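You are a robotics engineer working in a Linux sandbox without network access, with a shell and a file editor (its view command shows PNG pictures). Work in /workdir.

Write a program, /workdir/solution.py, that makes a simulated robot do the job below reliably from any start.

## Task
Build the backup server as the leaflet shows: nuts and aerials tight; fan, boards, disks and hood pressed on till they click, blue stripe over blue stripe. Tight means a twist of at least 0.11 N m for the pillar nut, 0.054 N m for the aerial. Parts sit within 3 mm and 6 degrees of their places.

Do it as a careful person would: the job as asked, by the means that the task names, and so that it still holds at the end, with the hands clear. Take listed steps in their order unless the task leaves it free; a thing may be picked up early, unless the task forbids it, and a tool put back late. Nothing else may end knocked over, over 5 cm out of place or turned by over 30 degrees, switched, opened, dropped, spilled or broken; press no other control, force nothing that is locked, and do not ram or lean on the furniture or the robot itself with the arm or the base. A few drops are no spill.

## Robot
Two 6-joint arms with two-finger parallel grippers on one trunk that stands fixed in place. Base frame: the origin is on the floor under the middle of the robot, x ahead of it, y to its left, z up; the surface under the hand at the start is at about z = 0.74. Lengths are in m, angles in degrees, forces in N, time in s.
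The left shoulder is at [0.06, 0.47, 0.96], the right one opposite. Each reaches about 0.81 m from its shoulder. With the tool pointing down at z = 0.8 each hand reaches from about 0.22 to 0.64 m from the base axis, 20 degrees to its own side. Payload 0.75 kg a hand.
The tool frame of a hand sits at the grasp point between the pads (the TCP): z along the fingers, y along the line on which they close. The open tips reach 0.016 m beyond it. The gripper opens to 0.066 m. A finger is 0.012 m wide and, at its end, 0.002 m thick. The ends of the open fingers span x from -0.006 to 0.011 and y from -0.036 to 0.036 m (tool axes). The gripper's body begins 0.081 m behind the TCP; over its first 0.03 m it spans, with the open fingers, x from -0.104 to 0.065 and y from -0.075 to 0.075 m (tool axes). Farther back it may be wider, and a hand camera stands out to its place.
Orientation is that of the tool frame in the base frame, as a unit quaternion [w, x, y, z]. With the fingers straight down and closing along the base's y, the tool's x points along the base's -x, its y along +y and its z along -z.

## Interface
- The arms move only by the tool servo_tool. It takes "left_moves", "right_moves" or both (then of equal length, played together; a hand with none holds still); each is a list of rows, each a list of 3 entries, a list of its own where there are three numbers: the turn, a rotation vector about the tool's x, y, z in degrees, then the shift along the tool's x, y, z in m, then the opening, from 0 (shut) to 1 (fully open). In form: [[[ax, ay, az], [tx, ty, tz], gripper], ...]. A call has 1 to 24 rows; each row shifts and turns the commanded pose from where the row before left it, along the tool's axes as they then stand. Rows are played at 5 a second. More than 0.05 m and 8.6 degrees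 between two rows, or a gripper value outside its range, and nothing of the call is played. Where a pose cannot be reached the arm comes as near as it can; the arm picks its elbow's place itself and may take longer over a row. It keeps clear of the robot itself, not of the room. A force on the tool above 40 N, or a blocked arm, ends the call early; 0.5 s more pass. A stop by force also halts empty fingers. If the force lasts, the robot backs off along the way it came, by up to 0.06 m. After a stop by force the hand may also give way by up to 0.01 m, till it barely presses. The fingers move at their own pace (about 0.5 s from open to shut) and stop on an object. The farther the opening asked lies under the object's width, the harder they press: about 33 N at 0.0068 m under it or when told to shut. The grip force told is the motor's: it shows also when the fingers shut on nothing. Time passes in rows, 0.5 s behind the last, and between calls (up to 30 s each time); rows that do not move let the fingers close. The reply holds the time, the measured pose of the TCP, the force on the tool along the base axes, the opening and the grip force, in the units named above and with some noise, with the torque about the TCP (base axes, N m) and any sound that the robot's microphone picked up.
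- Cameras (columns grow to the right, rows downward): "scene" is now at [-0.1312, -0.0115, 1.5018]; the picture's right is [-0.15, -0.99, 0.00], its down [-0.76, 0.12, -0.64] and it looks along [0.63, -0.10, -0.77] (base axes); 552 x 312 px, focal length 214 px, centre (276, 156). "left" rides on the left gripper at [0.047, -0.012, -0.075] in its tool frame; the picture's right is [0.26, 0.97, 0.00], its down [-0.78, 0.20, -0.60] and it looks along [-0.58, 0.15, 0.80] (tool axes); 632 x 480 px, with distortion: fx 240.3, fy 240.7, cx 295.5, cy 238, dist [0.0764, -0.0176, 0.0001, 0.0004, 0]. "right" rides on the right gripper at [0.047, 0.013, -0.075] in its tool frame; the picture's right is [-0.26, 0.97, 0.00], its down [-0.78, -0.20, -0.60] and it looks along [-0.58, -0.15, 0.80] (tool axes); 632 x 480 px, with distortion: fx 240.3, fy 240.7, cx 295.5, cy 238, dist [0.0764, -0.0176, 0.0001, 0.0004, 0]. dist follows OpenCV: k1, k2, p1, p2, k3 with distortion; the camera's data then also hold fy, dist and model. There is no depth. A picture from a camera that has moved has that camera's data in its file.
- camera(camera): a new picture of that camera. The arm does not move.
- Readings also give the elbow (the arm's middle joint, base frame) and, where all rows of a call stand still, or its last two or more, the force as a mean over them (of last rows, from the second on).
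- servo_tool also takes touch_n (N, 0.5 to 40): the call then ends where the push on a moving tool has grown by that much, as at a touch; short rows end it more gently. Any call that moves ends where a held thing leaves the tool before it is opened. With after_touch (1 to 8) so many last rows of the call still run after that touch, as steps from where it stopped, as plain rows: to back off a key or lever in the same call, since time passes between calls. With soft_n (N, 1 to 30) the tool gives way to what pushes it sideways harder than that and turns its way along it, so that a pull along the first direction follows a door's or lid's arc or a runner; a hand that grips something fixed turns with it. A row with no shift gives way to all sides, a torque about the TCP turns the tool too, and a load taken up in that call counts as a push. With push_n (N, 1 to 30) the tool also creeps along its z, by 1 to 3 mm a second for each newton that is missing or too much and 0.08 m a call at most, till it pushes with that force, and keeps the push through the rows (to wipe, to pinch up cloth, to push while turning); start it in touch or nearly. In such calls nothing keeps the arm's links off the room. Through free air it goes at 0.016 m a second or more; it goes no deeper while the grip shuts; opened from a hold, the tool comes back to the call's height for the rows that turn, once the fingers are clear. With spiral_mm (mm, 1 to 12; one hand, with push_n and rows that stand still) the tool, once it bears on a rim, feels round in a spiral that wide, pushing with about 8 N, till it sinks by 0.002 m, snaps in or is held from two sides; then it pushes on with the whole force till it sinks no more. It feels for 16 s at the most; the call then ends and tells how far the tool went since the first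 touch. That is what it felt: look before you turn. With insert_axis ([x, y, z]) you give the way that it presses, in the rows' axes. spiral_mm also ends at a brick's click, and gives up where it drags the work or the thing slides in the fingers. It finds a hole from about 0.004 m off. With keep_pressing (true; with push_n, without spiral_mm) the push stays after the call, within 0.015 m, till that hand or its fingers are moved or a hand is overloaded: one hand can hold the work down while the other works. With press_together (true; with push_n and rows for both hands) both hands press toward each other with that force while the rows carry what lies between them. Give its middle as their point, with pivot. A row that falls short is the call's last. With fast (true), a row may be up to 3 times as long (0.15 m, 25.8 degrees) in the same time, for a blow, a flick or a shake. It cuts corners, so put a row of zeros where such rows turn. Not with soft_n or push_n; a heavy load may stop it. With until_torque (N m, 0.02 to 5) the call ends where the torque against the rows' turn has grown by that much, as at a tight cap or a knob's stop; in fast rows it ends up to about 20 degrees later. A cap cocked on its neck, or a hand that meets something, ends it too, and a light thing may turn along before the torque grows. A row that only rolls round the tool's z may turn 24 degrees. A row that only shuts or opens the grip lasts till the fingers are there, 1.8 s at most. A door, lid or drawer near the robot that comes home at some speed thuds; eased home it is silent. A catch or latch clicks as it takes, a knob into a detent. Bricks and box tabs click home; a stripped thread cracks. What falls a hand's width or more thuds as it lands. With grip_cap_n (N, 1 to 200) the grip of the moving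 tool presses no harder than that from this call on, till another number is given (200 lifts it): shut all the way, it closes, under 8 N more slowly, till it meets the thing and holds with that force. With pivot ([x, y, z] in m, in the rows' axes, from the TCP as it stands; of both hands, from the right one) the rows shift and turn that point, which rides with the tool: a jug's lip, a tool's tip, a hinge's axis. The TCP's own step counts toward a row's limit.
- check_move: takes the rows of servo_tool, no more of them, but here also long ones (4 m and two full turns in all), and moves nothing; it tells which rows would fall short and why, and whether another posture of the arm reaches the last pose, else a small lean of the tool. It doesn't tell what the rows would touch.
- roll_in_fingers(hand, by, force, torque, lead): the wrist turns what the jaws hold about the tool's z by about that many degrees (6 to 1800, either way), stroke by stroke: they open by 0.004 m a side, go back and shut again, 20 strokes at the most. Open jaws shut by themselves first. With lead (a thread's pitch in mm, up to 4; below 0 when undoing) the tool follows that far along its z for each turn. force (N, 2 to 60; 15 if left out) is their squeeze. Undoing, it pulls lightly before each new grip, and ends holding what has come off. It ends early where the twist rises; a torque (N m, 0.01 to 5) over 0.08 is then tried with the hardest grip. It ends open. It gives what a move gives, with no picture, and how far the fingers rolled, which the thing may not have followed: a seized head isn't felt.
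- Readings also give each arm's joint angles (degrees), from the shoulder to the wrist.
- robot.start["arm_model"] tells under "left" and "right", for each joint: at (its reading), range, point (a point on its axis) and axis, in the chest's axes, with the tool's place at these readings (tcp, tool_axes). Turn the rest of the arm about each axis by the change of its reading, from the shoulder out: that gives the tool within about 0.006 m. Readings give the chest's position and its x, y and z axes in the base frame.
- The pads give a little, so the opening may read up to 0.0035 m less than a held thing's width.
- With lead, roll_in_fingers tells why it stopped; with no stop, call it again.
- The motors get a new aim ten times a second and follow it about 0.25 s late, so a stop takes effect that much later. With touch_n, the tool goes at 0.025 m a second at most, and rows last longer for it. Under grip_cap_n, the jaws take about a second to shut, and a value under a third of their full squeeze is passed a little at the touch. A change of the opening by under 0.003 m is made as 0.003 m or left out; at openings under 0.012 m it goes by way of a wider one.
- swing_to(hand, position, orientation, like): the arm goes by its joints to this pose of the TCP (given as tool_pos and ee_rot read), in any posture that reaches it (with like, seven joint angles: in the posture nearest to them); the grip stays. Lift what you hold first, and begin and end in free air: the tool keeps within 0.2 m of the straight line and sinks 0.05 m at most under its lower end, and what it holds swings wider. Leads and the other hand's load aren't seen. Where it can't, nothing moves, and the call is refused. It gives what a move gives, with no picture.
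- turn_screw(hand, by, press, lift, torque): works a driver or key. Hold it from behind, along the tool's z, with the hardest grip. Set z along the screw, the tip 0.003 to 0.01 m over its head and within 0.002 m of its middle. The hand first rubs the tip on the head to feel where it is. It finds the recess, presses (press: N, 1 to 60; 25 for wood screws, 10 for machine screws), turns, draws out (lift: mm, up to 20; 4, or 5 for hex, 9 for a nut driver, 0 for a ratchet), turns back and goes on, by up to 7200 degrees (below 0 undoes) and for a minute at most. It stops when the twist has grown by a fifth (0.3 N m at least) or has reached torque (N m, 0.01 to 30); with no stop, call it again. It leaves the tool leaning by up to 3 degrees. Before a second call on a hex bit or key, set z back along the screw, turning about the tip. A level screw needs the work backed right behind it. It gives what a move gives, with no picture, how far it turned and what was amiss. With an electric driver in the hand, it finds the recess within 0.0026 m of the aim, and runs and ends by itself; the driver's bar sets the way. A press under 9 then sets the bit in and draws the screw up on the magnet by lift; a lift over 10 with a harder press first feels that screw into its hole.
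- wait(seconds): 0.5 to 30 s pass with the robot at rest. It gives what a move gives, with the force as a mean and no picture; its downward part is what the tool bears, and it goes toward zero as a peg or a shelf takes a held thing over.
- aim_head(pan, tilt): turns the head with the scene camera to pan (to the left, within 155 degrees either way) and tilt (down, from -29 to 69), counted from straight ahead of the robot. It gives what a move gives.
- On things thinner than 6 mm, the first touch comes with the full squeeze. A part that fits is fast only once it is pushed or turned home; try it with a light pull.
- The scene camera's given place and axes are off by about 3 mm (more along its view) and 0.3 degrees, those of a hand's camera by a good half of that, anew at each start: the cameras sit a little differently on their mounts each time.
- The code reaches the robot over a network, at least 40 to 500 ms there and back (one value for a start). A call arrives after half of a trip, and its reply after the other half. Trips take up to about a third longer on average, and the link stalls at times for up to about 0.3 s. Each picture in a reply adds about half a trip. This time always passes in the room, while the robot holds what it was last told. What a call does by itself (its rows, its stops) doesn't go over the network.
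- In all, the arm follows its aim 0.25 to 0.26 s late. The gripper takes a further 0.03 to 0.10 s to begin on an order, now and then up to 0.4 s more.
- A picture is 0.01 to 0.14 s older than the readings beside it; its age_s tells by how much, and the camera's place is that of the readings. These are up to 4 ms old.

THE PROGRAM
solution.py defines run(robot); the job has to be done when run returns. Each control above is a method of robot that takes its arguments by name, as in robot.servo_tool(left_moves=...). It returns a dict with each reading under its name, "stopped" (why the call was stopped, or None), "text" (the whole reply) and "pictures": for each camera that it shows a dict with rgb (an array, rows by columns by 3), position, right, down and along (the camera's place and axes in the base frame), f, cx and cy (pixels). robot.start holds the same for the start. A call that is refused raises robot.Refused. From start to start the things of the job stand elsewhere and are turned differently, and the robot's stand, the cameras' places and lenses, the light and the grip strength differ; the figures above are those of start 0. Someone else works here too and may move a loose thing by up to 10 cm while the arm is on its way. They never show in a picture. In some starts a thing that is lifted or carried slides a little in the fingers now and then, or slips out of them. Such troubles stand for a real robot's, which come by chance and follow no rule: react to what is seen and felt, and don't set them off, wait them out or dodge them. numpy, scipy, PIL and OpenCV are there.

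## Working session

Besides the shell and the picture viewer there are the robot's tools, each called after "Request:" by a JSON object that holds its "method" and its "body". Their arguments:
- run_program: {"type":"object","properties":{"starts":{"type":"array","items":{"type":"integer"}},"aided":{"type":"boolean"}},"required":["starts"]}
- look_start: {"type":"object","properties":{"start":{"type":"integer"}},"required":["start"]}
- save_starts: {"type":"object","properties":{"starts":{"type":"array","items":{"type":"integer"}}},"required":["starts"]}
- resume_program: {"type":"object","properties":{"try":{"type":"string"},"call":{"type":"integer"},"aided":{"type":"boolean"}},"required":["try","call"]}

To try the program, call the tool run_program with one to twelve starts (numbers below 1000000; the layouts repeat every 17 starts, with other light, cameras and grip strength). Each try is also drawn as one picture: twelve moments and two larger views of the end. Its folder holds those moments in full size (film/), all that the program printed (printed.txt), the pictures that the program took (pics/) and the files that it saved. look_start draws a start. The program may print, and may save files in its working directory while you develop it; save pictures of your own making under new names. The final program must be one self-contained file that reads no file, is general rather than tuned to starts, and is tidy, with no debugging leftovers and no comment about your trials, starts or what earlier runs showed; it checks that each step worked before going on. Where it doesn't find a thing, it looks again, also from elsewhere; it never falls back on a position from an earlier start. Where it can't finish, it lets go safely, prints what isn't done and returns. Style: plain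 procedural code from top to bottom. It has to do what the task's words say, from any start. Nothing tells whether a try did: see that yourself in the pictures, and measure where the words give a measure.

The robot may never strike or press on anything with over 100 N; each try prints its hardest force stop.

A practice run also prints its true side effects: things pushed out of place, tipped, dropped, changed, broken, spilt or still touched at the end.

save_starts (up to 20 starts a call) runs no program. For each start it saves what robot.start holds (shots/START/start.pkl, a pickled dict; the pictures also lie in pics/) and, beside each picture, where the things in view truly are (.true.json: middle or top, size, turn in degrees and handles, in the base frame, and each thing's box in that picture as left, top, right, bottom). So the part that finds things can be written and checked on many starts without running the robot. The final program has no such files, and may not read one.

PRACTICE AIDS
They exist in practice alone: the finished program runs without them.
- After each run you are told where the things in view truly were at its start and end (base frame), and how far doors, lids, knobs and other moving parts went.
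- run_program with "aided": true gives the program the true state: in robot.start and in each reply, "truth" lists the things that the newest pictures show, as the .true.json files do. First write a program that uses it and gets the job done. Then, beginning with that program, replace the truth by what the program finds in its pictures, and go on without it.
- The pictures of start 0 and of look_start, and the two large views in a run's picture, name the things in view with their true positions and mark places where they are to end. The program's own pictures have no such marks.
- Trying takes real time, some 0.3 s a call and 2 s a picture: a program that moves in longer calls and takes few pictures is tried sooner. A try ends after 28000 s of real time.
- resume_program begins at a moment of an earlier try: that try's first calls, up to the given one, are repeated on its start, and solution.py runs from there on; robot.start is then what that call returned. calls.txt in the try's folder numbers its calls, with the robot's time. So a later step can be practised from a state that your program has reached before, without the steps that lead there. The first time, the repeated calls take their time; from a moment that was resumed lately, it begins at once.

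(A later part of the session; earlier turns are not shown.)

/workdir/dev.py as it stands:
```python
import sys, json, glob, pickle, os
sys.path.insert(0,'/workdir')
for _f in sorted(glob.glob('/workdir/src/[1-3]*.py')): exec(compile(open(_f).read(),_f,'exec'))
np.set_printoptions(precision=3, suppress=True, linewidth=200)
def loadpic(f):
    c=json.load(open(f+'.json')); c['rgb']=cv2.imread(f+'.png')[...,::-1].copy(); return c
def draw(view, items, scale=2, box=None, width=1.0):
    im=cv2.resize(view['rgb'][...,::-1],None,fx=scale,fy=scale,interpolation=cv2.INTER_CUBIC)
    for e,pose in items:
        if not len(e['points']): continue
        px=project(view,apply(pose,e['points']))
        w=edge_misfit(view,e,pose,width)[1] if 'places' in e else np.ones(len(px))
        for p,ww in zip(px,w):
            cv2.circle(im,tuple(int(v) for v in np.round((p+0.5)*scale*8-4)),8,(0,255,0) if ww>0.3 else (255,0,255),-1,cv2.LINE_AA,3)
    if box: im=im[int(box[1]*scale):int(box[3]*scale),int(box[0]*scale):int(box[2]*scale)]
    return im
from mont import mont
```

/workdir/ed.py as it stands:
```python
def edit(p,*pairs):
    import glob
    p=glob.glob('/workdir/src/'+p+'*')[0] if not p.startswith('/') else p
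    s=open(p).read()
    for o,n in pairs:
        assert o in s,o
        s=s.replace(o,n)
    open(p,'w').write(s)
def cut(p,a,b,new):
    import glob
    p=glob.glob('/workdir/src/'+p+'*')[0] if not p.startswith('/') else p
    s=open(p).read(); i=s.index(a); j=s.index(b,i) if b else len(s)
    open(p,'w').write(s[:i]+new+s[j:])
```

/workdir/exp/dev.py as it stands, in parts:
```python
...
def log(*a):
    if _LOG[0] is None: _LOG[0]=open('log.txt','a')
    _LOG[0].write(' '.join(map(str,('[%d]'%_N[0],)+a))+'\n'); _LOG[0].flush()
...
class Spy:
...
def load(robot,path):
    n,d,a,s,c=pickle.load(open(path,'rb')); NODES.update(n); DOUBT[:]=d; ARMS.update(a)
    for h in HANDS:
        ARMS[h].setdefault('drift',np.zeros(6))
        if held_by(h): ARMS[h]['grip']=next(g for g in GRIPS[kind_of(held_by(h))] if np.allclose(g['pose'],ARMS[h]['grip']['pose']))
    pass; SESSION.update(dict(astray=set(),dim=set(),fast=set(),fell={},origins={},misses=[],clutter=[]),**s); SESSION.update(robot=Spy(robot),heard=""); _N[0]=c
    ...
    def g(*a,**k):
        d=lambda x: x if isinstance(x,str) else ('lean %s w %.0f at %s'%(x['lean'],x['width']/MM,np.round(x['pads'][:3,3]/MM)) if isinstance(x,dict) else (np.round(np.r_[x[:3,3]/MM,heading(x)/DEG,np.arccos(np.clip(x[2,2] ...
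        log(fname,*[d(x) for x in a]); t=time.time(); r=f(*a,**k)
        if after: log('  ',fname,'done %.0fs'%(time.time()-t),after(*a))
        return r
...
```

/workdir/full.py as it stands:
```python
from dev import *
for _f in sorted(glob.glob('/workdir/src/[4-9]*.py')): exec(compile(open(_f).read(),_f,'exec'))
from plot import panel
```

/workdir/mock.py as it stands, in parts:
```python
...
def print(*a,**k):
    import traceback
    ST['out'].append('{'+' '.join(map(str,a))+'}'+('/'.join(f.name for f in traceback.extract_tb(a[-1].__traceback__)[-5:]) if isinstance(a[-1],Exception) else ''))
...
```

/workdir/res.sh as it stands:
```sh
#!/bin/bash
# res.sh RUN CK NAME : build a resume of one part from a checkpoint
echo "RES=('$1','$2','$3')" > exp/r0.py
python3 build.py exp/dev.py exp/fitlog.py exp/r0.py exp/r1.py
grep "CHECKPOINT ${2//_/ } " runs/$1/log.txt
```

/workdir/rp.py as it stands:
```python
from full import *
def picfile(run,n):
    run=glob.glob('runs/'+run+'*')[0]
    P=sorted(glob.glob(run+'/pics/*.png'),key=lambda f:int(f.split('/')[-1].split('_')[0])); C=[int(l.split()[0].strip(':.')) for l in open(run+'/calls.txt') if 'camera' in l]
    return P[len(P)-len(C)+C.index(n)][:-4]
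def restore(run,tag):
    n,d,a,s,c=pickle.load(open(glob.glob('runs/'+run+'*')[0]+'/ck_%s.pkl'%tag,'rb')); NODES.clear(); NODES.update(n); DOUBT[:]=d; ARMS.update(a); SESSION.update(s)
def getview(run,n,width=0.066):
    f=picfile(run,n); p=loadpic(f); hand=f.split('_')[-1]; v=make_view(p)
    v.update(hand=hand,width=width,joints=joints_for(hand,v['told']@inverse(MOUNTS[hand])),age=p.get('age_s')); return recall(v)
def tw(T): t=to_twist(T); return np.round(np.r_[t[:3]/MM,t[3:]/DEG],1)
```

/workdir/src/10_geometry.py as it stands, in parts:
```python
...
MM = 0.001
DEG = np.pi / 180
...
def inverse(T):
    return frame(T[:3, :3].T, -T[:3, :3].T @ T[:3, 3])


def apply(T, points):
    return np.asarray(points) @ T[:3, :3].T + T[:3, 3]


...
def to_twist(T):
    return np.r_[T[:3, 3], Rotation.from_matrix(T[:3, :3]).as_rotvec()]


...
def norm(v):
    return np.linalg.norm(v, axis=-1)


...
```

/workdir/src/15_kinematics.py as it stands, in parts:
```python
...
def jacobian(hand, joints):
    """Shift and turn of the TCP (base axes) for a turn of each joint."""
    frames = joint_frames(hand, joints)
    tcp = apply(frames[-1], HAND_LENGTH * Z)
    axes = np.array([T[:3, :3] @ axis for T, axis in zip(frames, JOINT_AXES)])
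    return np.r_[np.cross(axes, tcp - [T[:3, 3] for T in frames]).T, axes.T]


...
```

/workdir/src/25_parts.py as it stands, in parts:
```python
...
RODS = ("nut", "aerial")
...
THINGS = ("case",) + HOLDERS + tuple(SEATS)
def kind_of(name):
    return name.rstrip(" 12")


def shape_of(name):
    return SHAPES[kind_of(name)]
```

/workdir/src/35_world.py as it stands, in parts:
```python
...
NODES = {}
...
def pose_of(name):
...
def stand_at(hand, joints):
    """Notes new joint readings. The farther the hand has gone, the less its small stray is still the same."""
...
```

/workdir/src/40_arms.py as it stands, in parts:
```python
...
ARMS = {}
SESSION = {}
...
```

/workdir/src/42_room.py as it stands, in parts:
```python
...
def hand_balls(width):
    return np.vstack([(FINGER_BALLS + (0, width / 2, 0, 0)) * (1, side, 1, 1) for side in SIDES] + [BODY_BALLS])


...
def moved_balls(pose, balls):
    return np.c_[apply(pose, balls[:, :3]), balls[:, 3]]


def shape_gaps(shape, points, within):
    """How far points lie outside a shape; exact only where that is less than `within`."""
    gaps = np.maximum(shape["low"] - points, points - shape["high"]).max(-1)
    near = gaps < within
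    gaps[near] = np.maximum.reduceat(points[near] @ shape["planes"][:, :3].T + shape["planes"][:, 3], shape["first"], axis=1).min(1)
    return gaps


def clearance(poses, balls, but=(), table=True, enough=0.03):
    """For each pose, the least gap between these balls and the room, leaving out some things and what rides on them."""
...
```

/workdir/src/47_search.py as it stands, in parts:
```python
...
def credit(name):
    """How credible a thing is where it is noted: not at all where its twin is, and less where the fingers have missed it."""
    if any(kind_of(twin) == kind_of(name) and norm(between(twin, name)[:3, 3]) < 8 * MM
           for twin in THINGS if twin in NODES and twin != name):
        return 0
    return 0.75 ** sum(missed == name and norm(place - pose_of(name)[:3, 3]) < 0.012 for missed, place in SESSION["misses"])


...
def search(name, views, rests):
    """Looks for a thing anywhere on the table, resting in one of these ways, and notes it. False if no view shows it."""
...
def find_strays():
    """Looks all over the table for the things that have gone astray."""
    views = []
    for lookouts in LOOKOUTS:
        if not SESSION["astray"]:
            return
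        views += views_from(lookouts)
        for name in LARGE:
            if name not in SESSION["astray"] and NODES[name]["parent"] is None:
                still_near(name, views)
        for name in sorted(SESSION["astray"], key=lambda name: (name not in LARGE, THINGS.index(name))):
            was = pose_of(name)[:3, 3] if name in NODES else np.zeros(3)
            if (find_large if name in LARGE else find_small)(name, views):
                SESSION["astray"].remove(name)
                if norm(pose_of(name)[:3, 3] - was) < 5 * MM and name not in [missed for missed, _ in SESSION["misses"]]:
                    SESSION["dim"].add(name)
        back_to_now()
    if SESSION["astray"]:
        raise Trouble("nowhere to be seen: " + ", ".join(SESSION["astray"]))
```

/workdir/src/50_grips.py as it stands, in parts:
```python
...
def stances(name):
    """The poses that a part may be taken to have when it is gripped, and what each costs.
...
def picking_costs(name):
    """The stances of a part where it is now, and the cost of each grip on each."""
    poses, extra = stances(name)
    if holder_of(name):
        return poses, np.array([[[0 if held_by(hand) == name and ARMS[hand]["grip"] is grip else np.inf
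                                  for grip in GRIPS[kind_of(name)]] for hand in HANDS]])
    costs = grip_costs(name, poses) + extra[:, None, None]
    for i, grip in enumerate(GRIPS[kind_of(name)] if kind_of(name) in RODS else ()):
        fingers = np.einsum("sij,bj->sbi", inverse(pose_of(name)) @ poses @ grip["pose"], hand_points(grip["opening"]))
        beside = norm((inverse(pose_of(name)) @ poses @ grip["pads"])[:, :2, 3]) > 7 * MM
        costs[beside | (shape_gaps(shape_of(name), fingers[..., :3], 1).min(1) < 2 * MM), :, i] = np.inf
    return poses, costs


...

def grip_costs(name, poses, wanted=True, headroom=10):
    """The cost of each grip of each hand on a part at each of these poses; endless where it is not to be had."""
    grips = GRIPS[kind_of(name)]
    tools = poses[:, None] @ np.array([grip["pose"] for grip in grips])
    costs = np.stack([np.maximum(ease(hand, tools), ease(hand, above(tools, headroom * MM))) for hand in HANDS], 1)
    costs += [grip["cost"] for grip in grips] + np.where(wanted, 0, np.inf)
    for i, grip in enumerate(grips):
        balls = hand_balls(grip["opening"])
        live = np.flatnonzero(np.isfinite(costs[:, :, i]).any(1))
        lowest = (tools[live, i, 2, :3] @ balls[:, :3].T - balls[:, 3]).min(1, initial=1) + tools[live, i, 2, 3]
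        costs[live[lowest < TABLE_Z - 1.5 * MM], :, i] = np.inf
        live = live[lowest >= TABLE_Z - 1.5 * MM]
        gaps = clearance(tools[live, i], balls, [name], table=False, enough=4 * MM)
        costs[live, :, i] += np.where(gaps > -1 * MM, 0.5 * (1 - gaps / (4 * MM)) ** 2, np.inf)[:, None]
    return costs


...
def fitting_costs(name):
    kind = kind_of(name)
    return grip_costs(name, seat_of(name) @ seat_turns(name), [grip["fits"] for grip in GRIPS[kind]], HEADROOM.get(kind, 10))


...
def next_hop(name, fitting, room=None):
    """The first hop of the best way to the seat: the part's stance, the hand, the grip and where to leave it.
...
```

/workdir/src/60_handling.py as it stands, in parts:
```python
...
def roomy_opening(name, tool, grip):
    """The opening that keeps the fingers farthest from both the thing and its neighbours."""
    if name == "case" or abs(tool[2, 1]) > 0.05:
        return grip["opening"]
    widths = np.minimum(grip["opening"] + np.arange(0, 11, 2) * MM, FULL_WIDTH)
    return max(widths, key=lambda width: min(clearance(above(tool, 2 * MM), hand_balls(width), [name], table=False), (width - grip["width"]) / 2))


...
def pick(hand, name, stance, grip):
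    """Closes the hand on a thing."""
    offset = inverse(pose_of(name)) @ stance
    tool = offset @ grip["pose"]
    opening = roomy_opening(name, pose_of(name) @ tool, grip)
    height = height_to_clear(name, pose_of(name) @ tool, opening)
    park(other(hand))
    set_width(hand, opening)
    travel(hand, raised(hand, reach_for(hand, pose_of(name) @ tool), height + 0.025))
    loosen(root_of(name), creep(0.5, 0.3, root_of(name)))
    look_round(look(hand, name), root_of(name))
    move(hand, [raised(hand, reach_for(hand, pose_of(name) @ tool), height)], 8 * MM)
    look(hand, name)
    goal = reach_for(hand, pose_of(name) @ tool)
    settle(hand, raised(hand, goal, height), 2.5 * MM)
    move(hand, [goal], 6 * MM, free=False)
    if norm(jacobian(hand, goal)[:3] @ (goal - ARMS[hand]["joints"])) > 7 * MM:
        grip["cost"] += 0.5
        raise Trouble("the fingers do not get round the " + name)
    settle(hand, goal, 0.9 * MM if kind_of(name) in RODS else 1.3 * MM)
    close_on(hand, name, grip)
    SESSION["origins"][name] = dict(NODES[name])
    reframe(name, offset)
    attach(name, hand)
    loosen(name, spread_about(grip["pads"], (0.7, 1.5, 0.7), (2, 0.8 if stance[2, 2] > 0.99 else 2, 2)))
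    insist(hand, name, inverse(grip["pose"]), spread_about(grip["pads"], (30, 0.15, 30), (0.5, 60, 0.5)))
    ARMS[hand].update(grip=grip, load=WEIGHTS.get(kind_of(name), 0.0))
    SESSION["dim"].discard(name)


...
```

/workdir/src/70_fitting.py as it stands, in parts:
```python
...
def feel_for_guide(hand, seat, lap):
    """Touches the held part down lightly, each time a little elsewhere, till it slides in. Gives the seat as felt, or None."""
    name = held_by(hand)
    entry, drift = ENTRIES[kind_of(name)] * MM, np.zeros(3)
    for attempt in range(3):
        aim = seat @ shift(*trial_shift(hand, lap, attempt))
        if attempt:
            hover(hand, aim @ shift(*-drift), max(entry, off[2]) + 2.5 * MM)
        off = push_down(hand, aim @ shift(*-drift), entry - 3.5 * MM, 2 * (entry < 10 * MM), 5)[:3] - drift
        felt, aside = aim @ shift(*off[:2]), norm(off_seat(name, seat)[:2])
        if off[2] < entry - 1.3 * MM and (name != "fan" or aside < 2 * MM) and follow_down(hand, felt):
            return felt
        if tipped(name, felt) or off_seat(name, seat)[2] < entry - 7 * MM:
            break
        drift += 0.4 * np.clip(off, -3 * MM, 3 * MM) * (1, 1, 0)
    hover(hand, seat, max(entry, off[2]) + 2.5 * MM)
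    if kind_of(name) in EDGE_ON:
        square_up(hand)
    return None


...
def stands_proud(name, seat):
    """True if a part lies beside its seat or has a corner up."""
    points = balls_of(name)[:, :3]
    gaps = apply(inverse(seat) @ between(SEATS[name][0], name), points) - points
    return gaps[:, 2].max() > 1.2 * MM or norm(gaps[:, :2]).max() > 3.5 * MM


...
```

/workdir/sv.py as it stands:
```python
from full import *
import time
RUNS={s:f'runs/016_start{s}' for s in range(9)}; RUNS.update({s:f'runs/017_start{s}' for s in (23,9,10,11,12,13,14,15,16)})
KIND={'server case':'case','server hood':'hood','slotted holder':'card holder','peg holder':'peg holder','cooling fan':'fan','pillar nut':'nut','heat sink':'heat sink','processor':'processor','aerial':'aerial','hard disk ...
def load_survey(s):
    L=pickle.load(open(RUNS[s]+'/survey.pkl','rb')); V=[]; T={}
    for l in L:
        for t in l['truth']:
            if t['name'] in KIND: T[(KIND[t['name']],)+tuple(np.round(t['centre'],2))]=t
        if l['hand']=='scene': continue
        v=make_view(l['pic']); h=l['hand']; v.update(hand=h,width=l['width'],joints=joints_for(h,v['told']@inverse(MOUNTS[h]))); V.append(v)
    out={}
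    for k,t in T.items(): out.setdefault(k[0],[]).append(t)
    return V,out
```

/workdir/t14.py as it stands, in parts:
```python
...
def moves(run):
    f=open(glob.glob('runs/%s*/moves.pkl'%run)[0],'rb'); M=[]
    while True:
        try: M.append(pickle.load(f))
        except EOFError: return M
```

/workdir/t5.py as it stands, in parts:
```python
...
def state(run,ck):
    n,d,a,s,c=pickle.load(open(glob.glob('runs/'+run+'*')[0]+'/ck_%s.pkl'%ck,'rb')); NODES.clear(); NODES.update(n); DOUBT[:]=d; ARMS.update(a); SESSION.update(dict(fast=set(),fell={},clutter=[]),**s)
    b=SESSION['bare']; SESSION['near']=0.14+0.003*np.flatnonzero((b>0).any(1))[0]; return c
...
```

```bash
cd /workdir && cat > t22.py <<'E'
import re,glob,sys,pickle
import numpy as np
__name__='x'; exec(open('t5.py').read())
rows=[]
for pat in ('067','068','071','072','073'):
  for d in sorted(glob.glob('runs/%s*'%pat)):
    try: L=open(d+'/log.txt').read().split('\n')
    except: continue
    M=[]
    with open(d+'/moves.pkl','rb') as f:
        while True:
            try: M.append(pickle.load(f))
            except EOFError: break
    for i,l in enumerate(L):
        m=re.match(r'\[(\d+)\] pick (\w+) (nut \d|aerial \d) \[(.*?)\] (.*)',l)
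        if m:
            n0=int(m.group(1))
            j=i+1
            while j<len(L) and not re.search(r'pick done|MISSED|PRINT',L[j]): j+=1
            if j==len(L): continue
            n1=int(re.match(r'\[(\d+)\]',L[j]).group(1))
            ms=[x for x in M if n0<x['n']<=n1 and x['hand']==m.group(2)]
            k=[a for a,x in enumerate(ms) if x['by']=='pick' and not x['free']]
            if not k: continue
            e=lambda x: jacobian(x['hand'],x['goal'])[:3]@(x['got']-x['goal'])/MM
            rows.append((norm(e(ms[-1])),d[5:],n0,m.group(3),m.group(5),np.round(e(ms[k[-1]]),1),np.round(e(ms[-1]),1),len(ms)-k[-1],L[j][:70]))
for r in sorted(rows,key=lambda r:-r[0])[:22]: print('%.1f'%r[0],*r[1:])
print(len(rows))
E
python3 t22.py
```

```text
7.6 073_start207 334 nut 2 lean -82 w 15 at [ 0.  0. 28.] [2.9 0.7 5.9] [5.1 2.3 5.1] 8 [350]    pick done 17s ('F [ 6.1  1.8 21.7] T [-0.14 -0.24  0.02] w 12
7.0 073_start207 323 nut 2 lean -82 w 15 at [ 0.  0. 28.] [2.2 0.9 6.6] [2.2 0.9 6.6] 1 [333] PRINT Setback with the nut 2: the fingers do not get round the n
6.7 073_start207 383 nut 2 lean -82 w 15 at [ 0.  0. 28.] [2.  1.6 6. ] [2.9 1.8 5.8] 8 [399]    pick done 14s ('F [-6.5 -1.8 24.4] T [-0.88 -2.22 -0.37] w 13
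5.6 067_start156 365 nut 2 lean -82 w 15 at [ 0.  0. 28.] [2.1 2.4 5. ] [2.  2.1 4.8] 8 [382]    pick done 18s ('F [-1.5 -1.9 22.6] T [ 0.29  0.88 -0.03] w 14
5.1 072_start195 171 nut 1 lean -82 w 15 at [ 0.  0. 28.] [1.7 0.2 4.3] [2.6 1.4 4.2] 8 [192]    MISSED nut 1 wanted 14.8 F [ 0.1 -1.1 20.1] T [-0.17  0.09  0
5.0 073_start205 337 nut 2 lean -67 w 15 at [ 0.  0. 28.] [0.6 0.8 4.2] [1.9 2.  4.1] 8 [355]    pick done 16s ('F [-2.4 -0.3 22.3] T [0.42 0.61 0.06] w 14.3 
4.9 072_start190 155 nut 1 lean -82 w 15 at [ 0.  0. 28.] [2.  1.9 4. ] [1.9 1.6 4.2] 8 [173]    pick done 19s ('F [-1.3 -1.6 19.8] T [0.27 0.83 0.01] w 14.3 
4.9 071_start178 168 nut 1 lean -82 w 15 at [ 0.  0. 28.] [0.1 0.6 4.2] [1.5 1.9 4.2] 8 [186]    MISSED nut 1 wanted 14.8 F [ 1.4 -0.5 12.8] T [-0.45 -0.97 -0
3.7 071_start188 322 nut 2 lean -52 w 15 at [ 0.  0. 28.] [ 0.6 -1.2  3.1] [ 2.3 -0.4  2.9] 8 [340]    pick done 17s ('F [ 0.  -2.6 15.3] T [ 0.32 -0.91 -0.07] w 14
3.3 073_start204 323 nut 2 lean -82 w 15 at [ 0.  0. 28.] [1.2 1.2 2.7] [1.5 1.6 2.5] 8 [340]    pick done 16s ('F [-0.3 -0.2 10.8] T [-0.12 -0.22 -0.07] w 14
1.6 068_start177 195 nut 1 lean 0 w 15 at [ 0.  0. 29.] [-0.1 -1.  -0.4] [ 0.  -0.  -1.6] 6 [210]    pick done 13s ('F [4.8 3.2 0.2] T [-0.01  0.05  0.04] w 14.6 
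1.5 072_start192 427 nut 2 lean -52 w 15 at [ 0.  0. 28.] [-0.6 -0.5 -2.2] [ 0.4 -0.7  1.2] 7 [445]    pick done 16s ('F [-3.7  7.7  0.7] T [-0.11 -0.01  0.02] w 14
1.4 073_start211 196 nut 1 lean 0 w 15 at [ 0.  0. 29.] [-0.6 -0.7 -0.2] [-0.8 -0.6 -1. ] 6 [210]    pick done 11s ('F [-3.5 -2.4  1.8] T [ 0.09 -0.05  0.  ] w 14
1.3 067_start156 827 aerial 2 lean -30 w 14 at [ 0.  0. 14.] [-1.  -0.6 -0.5] [-1.1  0.1 -0.6] 4 [840]    pick done 11s ('F [-2.9 -0.6  0.2] T [ 0.   -0.11  0.06] w 12
1.2 073_start213 704 aerial 1 lean 0 w 14 at [ 0.  0. 16.] [-0.2  0.9 -1.3] [-0.5 -0.6  0.9] 6 [721]    pick done 14s ('F [  3.6 -10.3   0. ] T [ 0.04  0.07 -0.06] w
1.2 073_start213 96 nut 1 lean -44 w 15 at [ 0.  0. 28.] [-1.3  0.7  0.3] [ 0.5 -0.2  1.1] 4 [108]    pick done 13s ('F [ 2.1  2.6 -0.6] T [0.05 0.07 0.01] w 14.7 
1.2 068_start174 130 nut 1 lean -52 w 15 at [ 0.  0. 28.] [-1.2  0.3  0.3] [-1.1  0.4  0.3] 3 [144]    pick done 16s ('F [0.4 2.4 2. ] T [-0.12  0.03 -0.03] w 14.5 
1.2 071_start187 294 nut 2 lean -82 w 15 at [ 0.  0. 28.] [0.1 0.1 2.1] [ 0.1 -0.3  1.1] 4 [307]    pick done 13s ('F [-1.6 -2.1  0.9] T [ 0.01 -0.01  0.04] w 14
1.2 068_start173 182 nut 1 lean -82 w 15 at [ 0.  0. 28.] [ 0.4 -0.4  1.1] [-0.2  0.3  1.1] 3 [196]    pick done 18s ('F [0.4 0.9 7. ] T [ 0.14  0.29 -0.02] w 14.6 
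1.2 072_start194 174 nut 1 lean 0 w 15 at [ 0.  0. 29.] [-1.4 -0.  -0.8] [-0.6 -0.2 -1. ] 3 [188]    pick done 11s ('F [ 3.1 -5.9 -0.3] T [-0.02 -0.04 -0.01] w 14
1.2 068_start172 692 aerial 1 lean -30 w 14 at [ 0.  0. 14.] [-0.6  1.1  0. ] [0.4 1.1 0.2] 4 [703]    pick done 9s ('F [ 0.3  1.1 -0.1] T [ 0.09 -0.02  0.05] w 12.
1.2 073_start209 860 aerial 2 lean 0 w 14 at [ 0.  0. 16.] [ 0.  -0.3  1.1] [-0.3  0.4  1.1] 3 [875]    pick done 14s ('F [-6.7  5.4 -0.6] T [0.01 0.   0.03] w 12.6 
457
```

```bash
cd /workdir && cat src/42_room.py | sed -n 1,60p; cat t5.py; cat > t23.py <<'E'
__name__='x'; exec(open('t5.py').read())
import re,glob
np.set_printoptions(precision=1,suppress=True,linewidth=200)
for run,ck,name,n in (('073_start207','done_nut_1','nut 2',334),('067_start156','done_nut_1','nut 2',365),('072_start195','done_heat_sink','nut 1',171),('073_start205','done_nut_1','nut 2',337),('072_start190','done_heat_sink','nut 1',155),('071_start178','done_heat_sink','nut 1',168),('071_start188','done_nut_1','nut 2',322),('073_start204','done_nut_1','nut 2',323),('071_start187','done_nut_1','nut 2',294),('068_start173','done_heat_sink','nut 1',182)):
    state(run,ck)
    M=[]
    with open('runs/'+run+'/moves.pkl','rb') as f:
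        while True:
            try: M.append(pickle.load(f))
            except EOFError: break
    x=[x for x in M if x['n']>n and x['by']=='pick' and not x['free']][0]
    hand=x['hand']
    for key in ('goal','got'):
        stand_at(hand,x[key]); tool=pose_of(hand)
        print(run,key,hand,'tcp',tool[:3,3]/MM,'z',tool[:3,2]*100, 'x',tool[:3,0]*100)
        for t in THINGS:
            if t in NODES and t!=name:
                b=moved_balls(inverse(pose_of(t))@tool,hand_balls(0.025)); g=shape_gaps(shape_of(t),b[:,:3],1)-b[:,3]
                if g.min()<0.012:
                    top=apply(pose_of(t),shape_of(t)['high']*Z)
                    print('      ',t,'gap %.1f'%(g.min()/MM),'ball',hand_balls(0.025)[g.argmin()]/MM,'top in tool',apply(inverse(tool),top)/MM)
E
python3 t23.py
```

```text
# ---------------------------------------------------------------- room to move

DECK_FRONT, DECK_TOP = 0.185, 0.836
TIP = np.array([3.3, 0, 16.66]) * MM


def finger_balls():
    """Points on a finger with its pad in y = 0, each with the margin that it is to keep."""
    shares = np.array([0, 0.04, 0.09, 0.15, 0.22, 0.3, 0.4, 0.52, 0.65, 0.8, 1])[:, None]
    edges = (((8.6, 0), (25.5, 1)), ((-1.9, 0), (-24, 5)), ((8.6, 2), (21, 30)), ((-1.9, 2), (-22, 30)), ((3.3, 2), (0, 30)),
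             ((3.3, 0), (0, 0)))
    balls = [np.array([*tip, 16.7, 0]) + shares * (np.array([*root, -45, 2]) - [*tip, 16.7, 0]) for tip, root in edges]
    return np.vstack(balls + [(x, y, z, 7) for x in (-22, 0, 24) for y in (8, 24) for z in (-51, -64, -77)]) * MM


def body_balls():
    """The rail of the fingers, the camera before it, the block behind it, and the wrist."""
    rail = [(x, y, -95, 16) for x in (-14, 0, 14) for y in np.linspace(-64, 64, 9)]
    camera = [(x, y, -84, 13) for x in (38, 54) for y in (-13, 13)]
    block = [(x, y, z, 16) for x in (-93, -74, -55) for y in (-15, 0, 15) for z in (-95, -114)]
    return np.array(rail + camera + block + [(0, 0, -130, 40), (0, 0, -165, 48), (0, 0, -200, 55)], float) * MM


FINGER_BALLS, BODY_BALLS = finger_balls(), body_balls()


def hand_balls(width):
    return np.vstack([(FINGER_BALLS + (0, width / 2, 0, 0)) * (1, side, 1, 1) for side in SIDES] + [BODY_BALLS])


def balls_of(name):
    """Points all over a thing, in its own frame."""
    shape = shape_of(name)
    if "balls" not in shape:
        points = np.vstack([shape["points"]] + [solid_corners(solid) for solid in shape["solids"]])
        pitch = norm(shape["high"] - shape["low"]) / 22
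        points = points[np.unique(np.round(points / pitch), axis=0, return_index=True)[1]]
        shape["balls"] = np.c_[points, np.zeros(len(points))]
    return shape["balls"]


def moved_balls(pose, balls):
    return np.c_[apply(pose, balls[:, :3]), balls[:, 3]]


def shape_gaps(shape, points, within):
    """How far points lie outside a shape; exact only where that is less than `within`."""
    gaps = np.maximum(shape["low"] - points, points - shape["high"]).max(-1)
    near = gaps < within
    gaps[near] = np.maximum.reduceat(points[near] @ shape["planes"][:, :3].T + shape["planes"][:, 3], shape["first"], axis=1).min(1)
    return gaps


def clearance(poses, balls, but=(), table=True, enough=0.03):
    """For each pose, the least gap between these balls and the room, leaving out some things and what rides on them."""
    points = np.einsum("...ij,bj->...bi", poses[..., :3, :3], balls[:, :3]) + poses[..., None, :3, 3]
    x, z = points[..., 0], points[..., 2]
    gaps = np.minimum(np.maximum(x - DECK_FRONT, z - DECK_TOP), 0.8 * (SESSION.get("far", 1) - x) + 0.55 * (z - TABLE_Z))
import sys,glob,pickle
from full import *
from rp import picfile
from sv import loadpic
np.set_printoptions(precision=1,suppress=True,linewidth=200)
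def state(run,ck):
    n,d,a,s,c=pickle.load(open(glob.glob('runs/'+run+'*')[0]+'/ck_%s.pkl'%ck,'rb')); NODES.clear(); NODES.update(n); DOUBT[:]=d; ARMS.update(a); SESSION.update(dict(fast=set(),fell={},clutter=[]),**s)
    b=SESSION['bare']; SESSION['near']=0.14+0.003*np.flatnonzero((b>0).any(1))[0]; return c
def view_at(run,c):
    f=picfile(run,c); h=f.split('_')[-1].split('.')[0]
    v=make_view(loadpic(f.replace('.png',''))); v.update(hand=h,width=ARMS[h]['width'],joints=joints_for(h,v['told']@inverse(MOUNTS[h]))); return recall(v)
if __name__=='__main__':
  for run,ck,name in (('047_start51','setback1','case'),('047_start51','setback2','case'),('047_start54','setback2','case'),('047_start54','setback6','hood')):
    c=state(run,ck); v=view_at(run,c); f=fit_thing(v,name); print(run,c,name,'%.2f'%f['share'],len(f['edges']['points']),f['twist']/np.r_[[MM]*3,[DEG]*3],np.sqrt(np.diag(np.linalg.inv(f['told']+f['trust'])))/np.r_[[MM]*3,[DEG]*3])
    if name=='case':
        notice(v,'case'); f=fit_thing(v,'hood',slip('right' if holder_of('hood')=='right' else 'left',1.5,2)); print('   hood','%.2f'%f['share'],len(f['edges']['points']),f['twist']/np.r_[[MM]*3,[DEG]*3])
073_start207 goal right tcp [ 383.4 -195.7  762.1] z [-18.6   3.5 -98.2] x [-20.6 -97.9   0.4]
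       peg holder gap -1.6 ball [ 9.1 15.6 14.2  0.1] top in tool [-44.7  62.2  11.7]
       hood gap 0.8 ball [-22.  -36.5 -77.    7. ] top in tool [ -45.5 -136.2 -109.3]
       aerial 1 gap 5.9 ball [  0.   42.5 -45.    2. ] top in tool [  3.1  59.2 -66.2]
       aerial 2 gap 9.7 ball [ 24.   36.5 -51.    7. ] top in tool [ 45.2  43.7 -69. ]
073_start207 got right tcp [ 386.3 -195.1  768. ] z [-17.5   4.3 -98.4] x [-21.2 -97.7  -0.5]
       peg holder gap 2.4 ball [ 8.6 14.5 16.7  0. ] top in tool [-43.   64.1  17.9]
       hood gap 0.9 ball [-22.  -36.5 -64.    7. ] top in tool [ -46.  -135.5 -101.1]
       aerial 1 gap 8.5 ball [  0.   42.5 -45.    2. ] top in tool [  3.9  60.2 -60.6]
       aerial 2 gap 11.3 ball [ 24.   36.5 -51.    7. ] top in tool [ 45.9  44.4 -63.6]
067_start156 goal right tcp [ 381.4 -195.3  761.7] z [   0.    -0.3 -100. ] x [   2.6 -100.     0.3]
       peg holder gap -1.1 ball [ 9.7 17.  11.1  0.2] top in tool [-57.6  49.8  -0.6]
       aerial 1 gap -1.6 ball [  0.   36.5 -51.    7. ] top in tool [ -7.2  43.6 -76.7]
       aerial 2 gap 1.7 ball [ 24.   36.5 -51.    7. ] top in tool [ 37.5  38.  -76.6]
067_start156 got right tcp [ 383.5 -192.9  766.8] z [   0.7    0.5 -100. ] x [   2.3 -100.    -0.5]
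       peg holder gap 1.4 ball [ 9.7 17.  11.1  0.2] top in tool [-55.   52.1   4.6]
       aerial 1 gap -1.6 ball [  0.   36.5 -51.    7. ] top in tool [ -5.3  45.2 -71.9]
       aerial 2 gap 4.1 ball [ 24.   36.5 -51.    7. ] top in tool [ 39.3  39.5 -72.1]
072_start195 goal right tcp [ 374.4 -102.7  762. ] z [-16.   10.1 -98.2] x [57.1 82.1 -0.9]
       peg holder gap 0.2 ball [ -3.7 -17.   11.1   0.2] top in tool [  6.  -59.1  11.5]
       hood gap 1.1 ball [ 14.  64. -95.  16.] top in tool [  99.8  116.8 -106.1]
       aerial 1 gap -1.6 ball [-22.  -36.5 -51.    7. ] top in tool [-32.1 -40.3 -69.6]
       aerial 2 gap 1.5 ball [-55.   0. -95.  16.] top in tool [-65.5 -10.7 -75. ]
072_start195 got right tcp [ 376.1 -102.5  766.4] z [-15.5  10.4 -98.2] x [57.4 81.9 -0.4]
       peg holder gap 2.2 ball [ -2.7 -15.6  14.2   0.1] top in tool [  4.7 -59.6  15.9]
       hood gap 5.7 ball [ 14.  64. -95.  16.] top in tool [  99.6  116.3 -100.8]
       aerial 1 gap -0.5 ball [-22.  -36.5 -51.    7. ] top in tool [-33.  -40.5 -65.3]
       aerial 2 gap 5.6 ball [-55.   0. -95.  16.] top in tool [-66.3 -10.8 -70.9]
073_start205 goal right tcp [ 363.9 -234.4  760.2] z [ -9.2 -24.2 -96.6] x [-35.  -90.   25.9]
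       peg holder gap -0.6 ball [ 9.7 17.  11.1  0.2] top in tool [-50.5  57.6 -15.6]
       hood gap 5.7 ball [-14. -64. -95.  16.] top in tool [ -23.  -160.1  -91.9]
       aerial 1 gap 0.8 ball [ 24.   36.5 -77.    7. ] top in tool [ 16.7  45.8 -76.4]
       aerial 2 gap 7.8 ball [ 54.  13. -84.  13.] top in tool [ 59.   35.5 -65. ]
073_start205 got right tcp [ 364.5 -233.6  764.5] z [ -8.8 -24.3 -96.6] x [-35.4 -89.9  25.9]
       peg holder gap 1.3 ball [ 9.1 15.6 14.2  0.1] top in tool [-50.5  58.1 -11.4]
       hood gap 6.0 ball [-55. -15. -95.  16.] top in tool [ -23.9 -160.   -86.9]
       aerial 1 gap 0.2 ball [ 24.   36.5 -77.    7. ] top in tool [ 16.7  45.7 -72.3]
       aerial 2 gap 8.3 ball [ 54.  13. -84.  13.] top in tool [ 59.   35.2 -60.8]
072_start190 goal right tcp [ 382.3 -195.1  762.1] z [   0.1    1.2 -100. ] x [   2.5 -100.    -1.2]
       peg holder gap -0.6 ball [ 9.7 17.  11.1  0.2] top in tool [-57.6  50.3   0.6]
       aerial 1 gap -0.8 ball [  0.   36.5 -51.    7. ] top in tool [ -8.3  43.9 -76.3]
       aerial 2 gap 1.0 ball [ 24.   36.5 -51.    7. ] top in tool [ 36.3  38.2 -76.7]
072_start190 got right tcp [ 384.2 -193.2  766.2] z [   0.3    1.7 -100. ] x [   1.9 -100.    -1.7]
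       peg holder gap 1.6 ball [ 9.7 17.  11.1  0.2] top in tool [-55.3  52.7   4.8]
       aerial 1 gap -0.6 ball [  0.   36.5 -51.    7. ] top in tool [ -6.5  45.8 -72.3]
       aerial 2 gap 3.1 ball [ 24.   36.5 -51.    7. ] top in tool [ 38.1  39.9 -73. ]
071_start178 goal right tcp [377.1 -96.6 763. ] z [-17.3   7.8 -98.2] x [-57.  -82.1   3.5]
       peg holder gap -0.7 ball [ 9.1 15.6 14.2  0.1] top in tool [ 0.2 58.  11.9]
       hood gap -0.6 ball [-93. -15. -95.  16.] top in tool [ -90.8 -117.6 -107.5]
       aerial 1 gap 4.3 ball [ 24.   36.5 -51.    7. ] top in tool [ 40.4  39.  -68.1]
       aerial 2 gap 3.8 ball [ 54.  13. -84.  13.] top in tool [ 73.8   9.2 -72.6]
071_start178 got right tcp [377.3 -96.  767.2] z [-16.8   8.  -98.3] x [-56.6 -82.4   3. ]
       peg holder gap 0.5 ball [ 8.6 14.5 16.7  0. ] top in tool [ 0.4 57.  15.8]
       hood gap 4.2 ball [-93. -15. -95.  16.] top in tool [ -90.1 -119.5 -102.6]
       aerial 1 gap 4.7 ball [ 24.   36.5 -51.    7. ] top in tool [ 40.4  38.  -64.3]
       aerial 2 gap 4.1 ball [ 54.  13. -84.  13.] top in tool [ 73.9   8.4 -68.9]
071_start188 goal right tcp [ 366.  -232.6  757.7] z [-14.6 -49.6 -85.6] x [-57.2 -66.4  48.2]
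       peg holder gap -0.3 ball [10.5 18.7  7.4  0.3] top in tool [-21.4  67.7 -32.1]
       hood gap -1.6 ball [-14. -32. -95.  16.] top in tool [ -41.5 -155.8  -89.2]
       aerial 1 gap 1.7 ball [ 54.  13. -84.  13.] top in tool [ 52.6  31.1 -71.6]
071_start188 got right tcp [ 366.6 -233.8  760.7] z [-14.2 -49.2 -85.9] x [-58.  -66.2  47.5]
       peg holder gap 1.3 ball [10.5 18.7  7.4  0.3] top in tool [-22.9  69.7 -29.8]
       hood gap -0.3 ball [-14. -32. -95.  16.] top in tool [ -45.2 -153.7  -86.8]
       aerial 1 gap 2.3 ball [ 24.   36.5 -51.    7. ] top in tool [ 50.6  32.5 -69.7]
073_start204 goal right tcp [ 234.2 -289.   762.4] z [  -0.     1.6 -100. ] x [   2.  -100.    -1.6]
       aerial 2 gap 3.1 ball [  0. -64. -95.  16.] top in tool [ -8.4 -76.3 -75.8]
073_start204 got right tcp [ 235.4 -287.7  765.1] z [   0.4    2.3 -100. ] x [  2.5 -99.9  -2.3]
       aerial 2 gap 5.8 ball [ 14. -64. -95.  16.] top in tool [ -7.3 -75.5 -72.6]
071_start187 goal right tcp [ 232.2 -288.6  762.1] z [   0.1   -0.2 -100. ] x [   3.  -100.     0.2]
       aerial 2 gap 2.6 ball [-14. -64. -95.  16.] top in tool [ -6.3 -79.  -76.4]
071_start187 got right tcp [ 232.3 -288.5  764.1] z [   0.4   -0.2 -100. ] x [  3.3 -99.9   0.2]
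       aerial 2 gap 4.9 ball [-14. -64. -95.  16.] top in tool [ -6.  -79.2 -74.1]
068_start173 goal right tcp [ 380.6 -202.2  764.2] z [  -0.    -0.3 -100. ] x [18.3 98.3 -0.3]
       peg holder gap -1.3 ball [ -3.7 -17.   11.1   0.2] top in tool [ 52.7 -60.9   1.9]
       aerial 1 gap -2.4 ball [  0.  -36.5 -51.    7. ] top in tool [  4.7 -44.4 -74.2]
       aerial 2 gap 4.9 ball [-14. -32. -95.  16.] top in tool [-37.8 -29.7 -74.1]
068_start173 got right tcp [ 381.  -202.6  765.3] z [  -0.1   -0.3 -100. ] x [18.7 98.2 -0.3]
       peg holder gap -0.2 ball [ -3.7 -17.   11.1   0.2] top in tool [ 52.8 -61.7   3. ]
       aerial 1 gap -1.8 ball [  0.  -36.5 -51.    7. ] top in tool [  4.8 -45.  -73.1]
       aerial 2 gap 4.9 ball [-22.  -36.5 -51.    7. ] top in tool [-37.6 -30.1 -73. ]
```

```bash
cd /workdir && cat > e1.py <<'E'
from ed import *
edit('50',('def grip_costs(name, poses, wanted=True, headroom=10):','def grip_costs(name, poses, wanted=True, headroom=10, squeeze_toll=0.5):'),
 ('np.where(gaps > -1 * MM, 0.5 * (1 - gaps / (4 * MM)) ** 2, np.inf)','np.where(gaps > -1 * MM, squeeze_toll * (1 - gaps / (4 * MM)) ** 2, np.inf)'),
 ('costs = grip_costs(name, poses) + extra[:, None, None]','costs = grip_costs(name, poses, squeeze_toll=2 if kind_of(name) == "nut" else 0.5) + extra[:, None, None]'))
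edit('70',('(name != "fan" or aside < 2 * MM)','(name not in ("processor", "fan") or aside < 2 * MM)'),
 ('return gaps[:, 2].max() > 1.2 * MM or norm(gaps[:, :2]).max() > 3.5 * MM','return gaps[:, 2].max() > 1.2 * MM or norm(gaps[:, :2]).max() > 3.5 * MM or norm(gaps[:, :2].mean(0)) > 1.9 * MM'))
edit('47',('if norm(pose_of(name)[:3, 3] - was) < 5 * MM and name not in [missed for missed, _ in SESSION["misses"]]:','if norm(pose_of(name)[:3, 3] - was) < 5 * MM and credit(name) == 1:'))
E
PYTHONPATH=. python3 e1.py; cat full.py; cat > t24.py <<'E'
__name__='x'; exec(open('t5.py').read())
np.set_printoptions(precision=1,suppress=True,linewidth=200)
for run,ck,name,n in (('073_start207','done_nut_1','nut 2',334),('067_start156','done_nut_1','nut 2',365),('072_start195','done_heat_sink','nut 1',171),('073_start205','done_nut_1','nut 2',337),('072_start190','done_heat_sink','nut 1',155),('071_start178','done_heat_sink','nut 1',168),('071_start188','done_nut_1','nut 2',322),('073_start204','done_nut_1','nut 2',323),('071_start187','done_nut_1','nut 2',294),('068_start173','done_heat_sink','nut 1',182)):
    state(run,ck)
    print(run,'best %.2f'%picking_costs(name)[1].min(),end=' ')
    try: stance,hand,grip,target=next_hop(name,fitting_costs(name))
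    except Trouble as e: print(e); continue
    tool=stance@grip['pose']; w=roomy_opening(name,tool,grip)
    print(hand,grip['lean'],'pads',grip['pads'][:3,3]/MM,'opening %.1f %.1f'%(grip['opening']/MM,w/MM),'gap %.1f'%(clearance(tool,hand_balls(w),[name],table=False)/MM),'stance',(to_twist(inverse(stances(name)[0][0])@stance)[3:]/DEG))
E
python3 t24.py
```

```text
from dev import *
for _f in sorted(glob.glob('/workdir/src/[4-9]*.py')): exec(compile(open(_f).read(),_f,'exec'))
from plot import panel
073_start207 best 0.52 right 0 pads [ 0.  0. 17.] opening 41.6 41.6 gap 3.1 stance [0. 0. 0.]
067_start156 best 0.67 right 0 pads [ 0.  0. 17.] opening 41.6 41.6 gap 2.5 stance [0. 0. 0.]
072_start195 best 0.91 left -97 pads [ 0.  0. 14.] opening 17.0 17.0 gap 6.4 stance [ 0. -0. 11.]
073_start205 best 1.05 right -67 pads [ 0.  0. 28.] opening 24.8 24.8 gap 0.4 stance [-11.9  -0.    1.6]
072_start190 best 0.55 right -97 pads [ 0.  0. 14.] opening 17.0 17.0 gap 2.8 stance [0. 0. 0.]
071_start178 best 0.91 left -97 pads [ 0.  0. 14.] opening 17.0 17.0 gap 5.5 stance [ 0. -0. 11.]
071_start188 best 1.09 right -82 pads [ 0.  0. 28.] opening 19.8 19.8 gap 1.5 stance [0. 0. 0.]
073_start204 best 0.26 right -82 pads [ 0.  0. 28.] opening 24.8 24.8 gap 2.6 stance [0. 0. 0.]
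071_start187 best 0.37 right -97 pads [ 0.  0. 28.] opening 24.8 24.8 gap 5.4 stance [ 0. -0. 11.]
068_start173 best 0.44 right -97 pads [ 0.  0. 14.] opening 17.0 17.0 gap 3.2 stance [0. 0. 0.]
```

```bash
cd /workdir && cat >> t22.py <<'E'
print('first-move misses where all went well')
for r in sorted([r for r in rows if r[0]<2],key=lambda r:-norm(r[5]))[:8]: print('%.1f'%norm(r[5]),*r[1:7])
import collections
c=collections.defaultdict(lambda:[0,0])
for r in rows:
    if r[3].startswith('nut'): c[r[4]][0]+=1; c[r[4]][1]+='pick done' not in r[8]
for k in sorted(c): print(k,c[k])
E
python3 t22.py | sed -n '24,$p'
```

```text
first-move misses where all went well
4.0 073_start209 398 nut 2 lean 0 w 15 at [ 0.  0. 29.] [-1.7  1.3 -3.4] [0.8 0.5 0.1]
3.6 072_start194 148 nut 1 lean -38 w 15 at [ 0.  0. 28.] [-0.2  3.3  1.5] [0.4 0.3 0.4]
3.6 072_start201 56 nut 2 lean -52 w 15 at [ 0.  0. 28.] [-2.  -1.5 -2.6] [-0.3 -0.  -0.5]
3.2 073_start206 71 nut 2 lean -67 w 15 at [ 0.  0. 28.] [-2.5  1.1 -1.6] [-0.2  0.5 -1.1]
3.1 073_start208 962 aerial 2 lean 0 w 14 at [ 0.  0. 16.] [-1.1  1.9 -2.2] [ 0.5  0.5 -0.3]
3.0 068_start170 406 nut 2 lean 0 w 15 at [ 0.  0. 29.] [ 0.2 -1.4 -2.7] [-0.2 -0.9 -0.3]
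3.0 067_start160 354 nut 2 lean 0 w 15 at [ 0.  0. 29.] [ 0.2 -0.9  2.9] [-0.1  0.3  0.1]
2.9 068_start176 172 nut 1 lean -82 w 15 at [ 0.  0. 28.] [-2.5 -0.8 -1.3] [0.1 0.3 0.1]
lean -112 w 15 at [ 0.  0. 28.] [4, 0]
lean -127 w 9 at [ 0.  0. 12.] [3, 0]
lean -38 w 15 at [ 0.  0. 28.] [25, 0]
lean -44 w 15 at [ 0.  0. 28.] [28, 0]
lean -52 w 15 at [ 0.  0. 28.] [37, 0]
lean -67 w 15 at [ 0.  0. 28.] [27, 0]
lean -82 w 15 at [ 0.  0. 28.] [20, 3]
lean -97 w 15 at [ 0.  0. 28.] [9, 0]
lean -97 w 9 at [ 0.  0. 14.] [1, 0]
lean 0 w 15 at [ 0.  0. 29.] [116, 0]
```

```bash
cd /workdir && cat > e1.py <<'E'
from ed import *
edit('60',('''    if norm(jacobian(hand, goal)[:3] @ (goal - ARMS[hand]["joints"])) > 7 * MM:
''','''    miss = jacobian(hand, goal)[:3] @ (ARMS[hand]["joints"] - goal)
    if norm(miss) > 7 * MM or kind_of(name) in RODS and miss[2] > 3.6 * MM:
'''))
E
PYTHONPATH=. python3 e1.py; grep -h "pick .* nut .* w 34\|pick .* nut .* w 9" -c runs/0[4-7]*/log.txt | paste -sd' '; grep "pick .* nut .* w 34" runs/0[3-7]*/log.txt | cut -c1-140; cat exp/r1.py; ./res.sh 073_start207 done_nut_1 "nut 2"
```

```text
0 0 0 0 0 0 0 0 0 0 0 0 0 0 0 0 0 1 0 0 0 0 0 0 0 0 0 0 2 0 0 1 0 0 0 0 0 0 0 0 0 0 0 0 0 0 0 0 0 0 0 0 0 0 1 0 0 0 0 0 0 1 0 0 0 0 1 0 0 0 0 0 0 0 0 1 0 0 0 0 0 0 1 0 0 0 0 0 0 0 0 0 0 0 1 0 0 0 0 0 0 0 0 0 0 0 0 0 0 0 0 0 0 0 1 0 0 0 0 0 0 0 0 0 0 0 0 0 0 0 1 0 0 0 0 1 0 0 0 0 0 0 0 0 0 0 0 0 0 0 0 0 1 0 0 0 0 0 0 4 0 0 0 0 0 0
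runs/073_start207/log.txt:[515] pick right nut 2 [411 -76 761  75 114] lean 0 w 34 at [ 0.  0. 17.]
runs/073_start207/log.txt:[566] pick right nut 2 [410 -76 761  74 112] lean 0 w 34 at [ 0.  0. 17.]
runs/073_start207/log.txt:[668] pick right nut 2 [411 -76 760  72 111] lean 0 w 34 at [ 0.  0. 17.]
def run(robot):
    import os
    run_,ck,name=RES
    load(robot,'/workdir/runs/%s/ck_%s.pkl'%(run_,ck)); MAXSET[0]=4
    try:
        step_back(); build_in(name)
    except Abort as e: _print('ABORT',e)
[323] CHECKPOINT done nut 1 call 323
```

Request:
{"method": "resume_program", "body": {"try": "073_start207", "call": 323, "aided": true}}

```text
start 207: the program ran to its end; ended at 964 s after 163 calls; force stops 0; side effects: none; picture: runs/074_start207/film.png
truly, at the start (base frame, m): server case middle [0.547, 0.045, 0.757], turned -92.0 degrees; processor middle [0.318, -0.053, 0.764], turned -82.0 degrees; heat sink middle [0.342, 0.106, 0.753], turned -90.0 degrees; pillar nut middle [0.394, 0.161, 0.747], turned -158.0 degrees; pillar nut middle [0.382, -0.191, 0.747], turned 4.0 degrees; cooling fan middle [0.413, -0.054, 0.746], turned -97.0 degrees; memory module middle [0.43, 0.277, 0.769], turned -95.0 degrees; memory module middle [0.426, 0.233, 0.769], turned -95.0 degrees; wireless card middle [0.366, 0.261, 0.77], turned -95.0 degrees; hard disk middle [0.547, 0.267, 0.789], turned -95.0 degrees; hard disk middle [0.543, 0.223, 0.789], turned -95.0 degrees; server hood middle [0.544, -0.185, 0.792], turned -5.0 degrees; aerial middle [0.338, -0.189, 0.796], turned -82.0 degrees; aerial middle [0.344, -0.234, 0.796], turned -82.0 degrees; peg holder middle [0.331, -0.14, 0.751], turned -82.0 degrees; slotted holder middle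 [0.478, 0.251, 0.754], turned -95.0 degrees
truly, at the end (base frame, m): server case middle [0.335, 0.084, 0.757], turned 97.0 degrees; processor middle [0.339, 0.051, 0.76], turned 97.0 degrees; heat sink middle [0.339, 0.05, 0.775], turned -83.0 degrees; pillar nut middle [0.383, 0.056, 0.783], turned 61.0 degrees; pillar nut middle [0.295, 0.046, 0.783], turned -16.0 degrees; cooling fan middle [0.404, -0.079, 0.746], turned 165.0 degrees; memory module middle [0.43, 0.277, 0.769], turned -95.0 degrees; memory module middle [0.426, 0.233, 0.769], turned -95.0 degrees; wireless card middle [0.366, 0.261, 0.77], turned -95.0 degrees; hard disk middle [0.547, 0.267, 0.789], turned -95.0 degrees; hard disk middle [0.543, 0.223, 0.789], turned -95.0 degrees; server hood middle [0.544, -0.185, 0.792], turned -5.0 degrees; aerial middle [0.338, -0.189, 0.796], turned -82.0 degrees; aerial middle [0.344, -0.234, 0.796], turned -82.0 degrees; peg holder middle [0.331, -0.14, 0.751], turned -82.0 degrees; slotted holder middle [0.478, 0.251, 0.754], turned -95.0 degrees
truly, parts that move: brown pizza box left front ear turns from 90 (shut) to 0 (open) degrees: -0 at the start, -0 to -0 on the way, -0 at the end
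```

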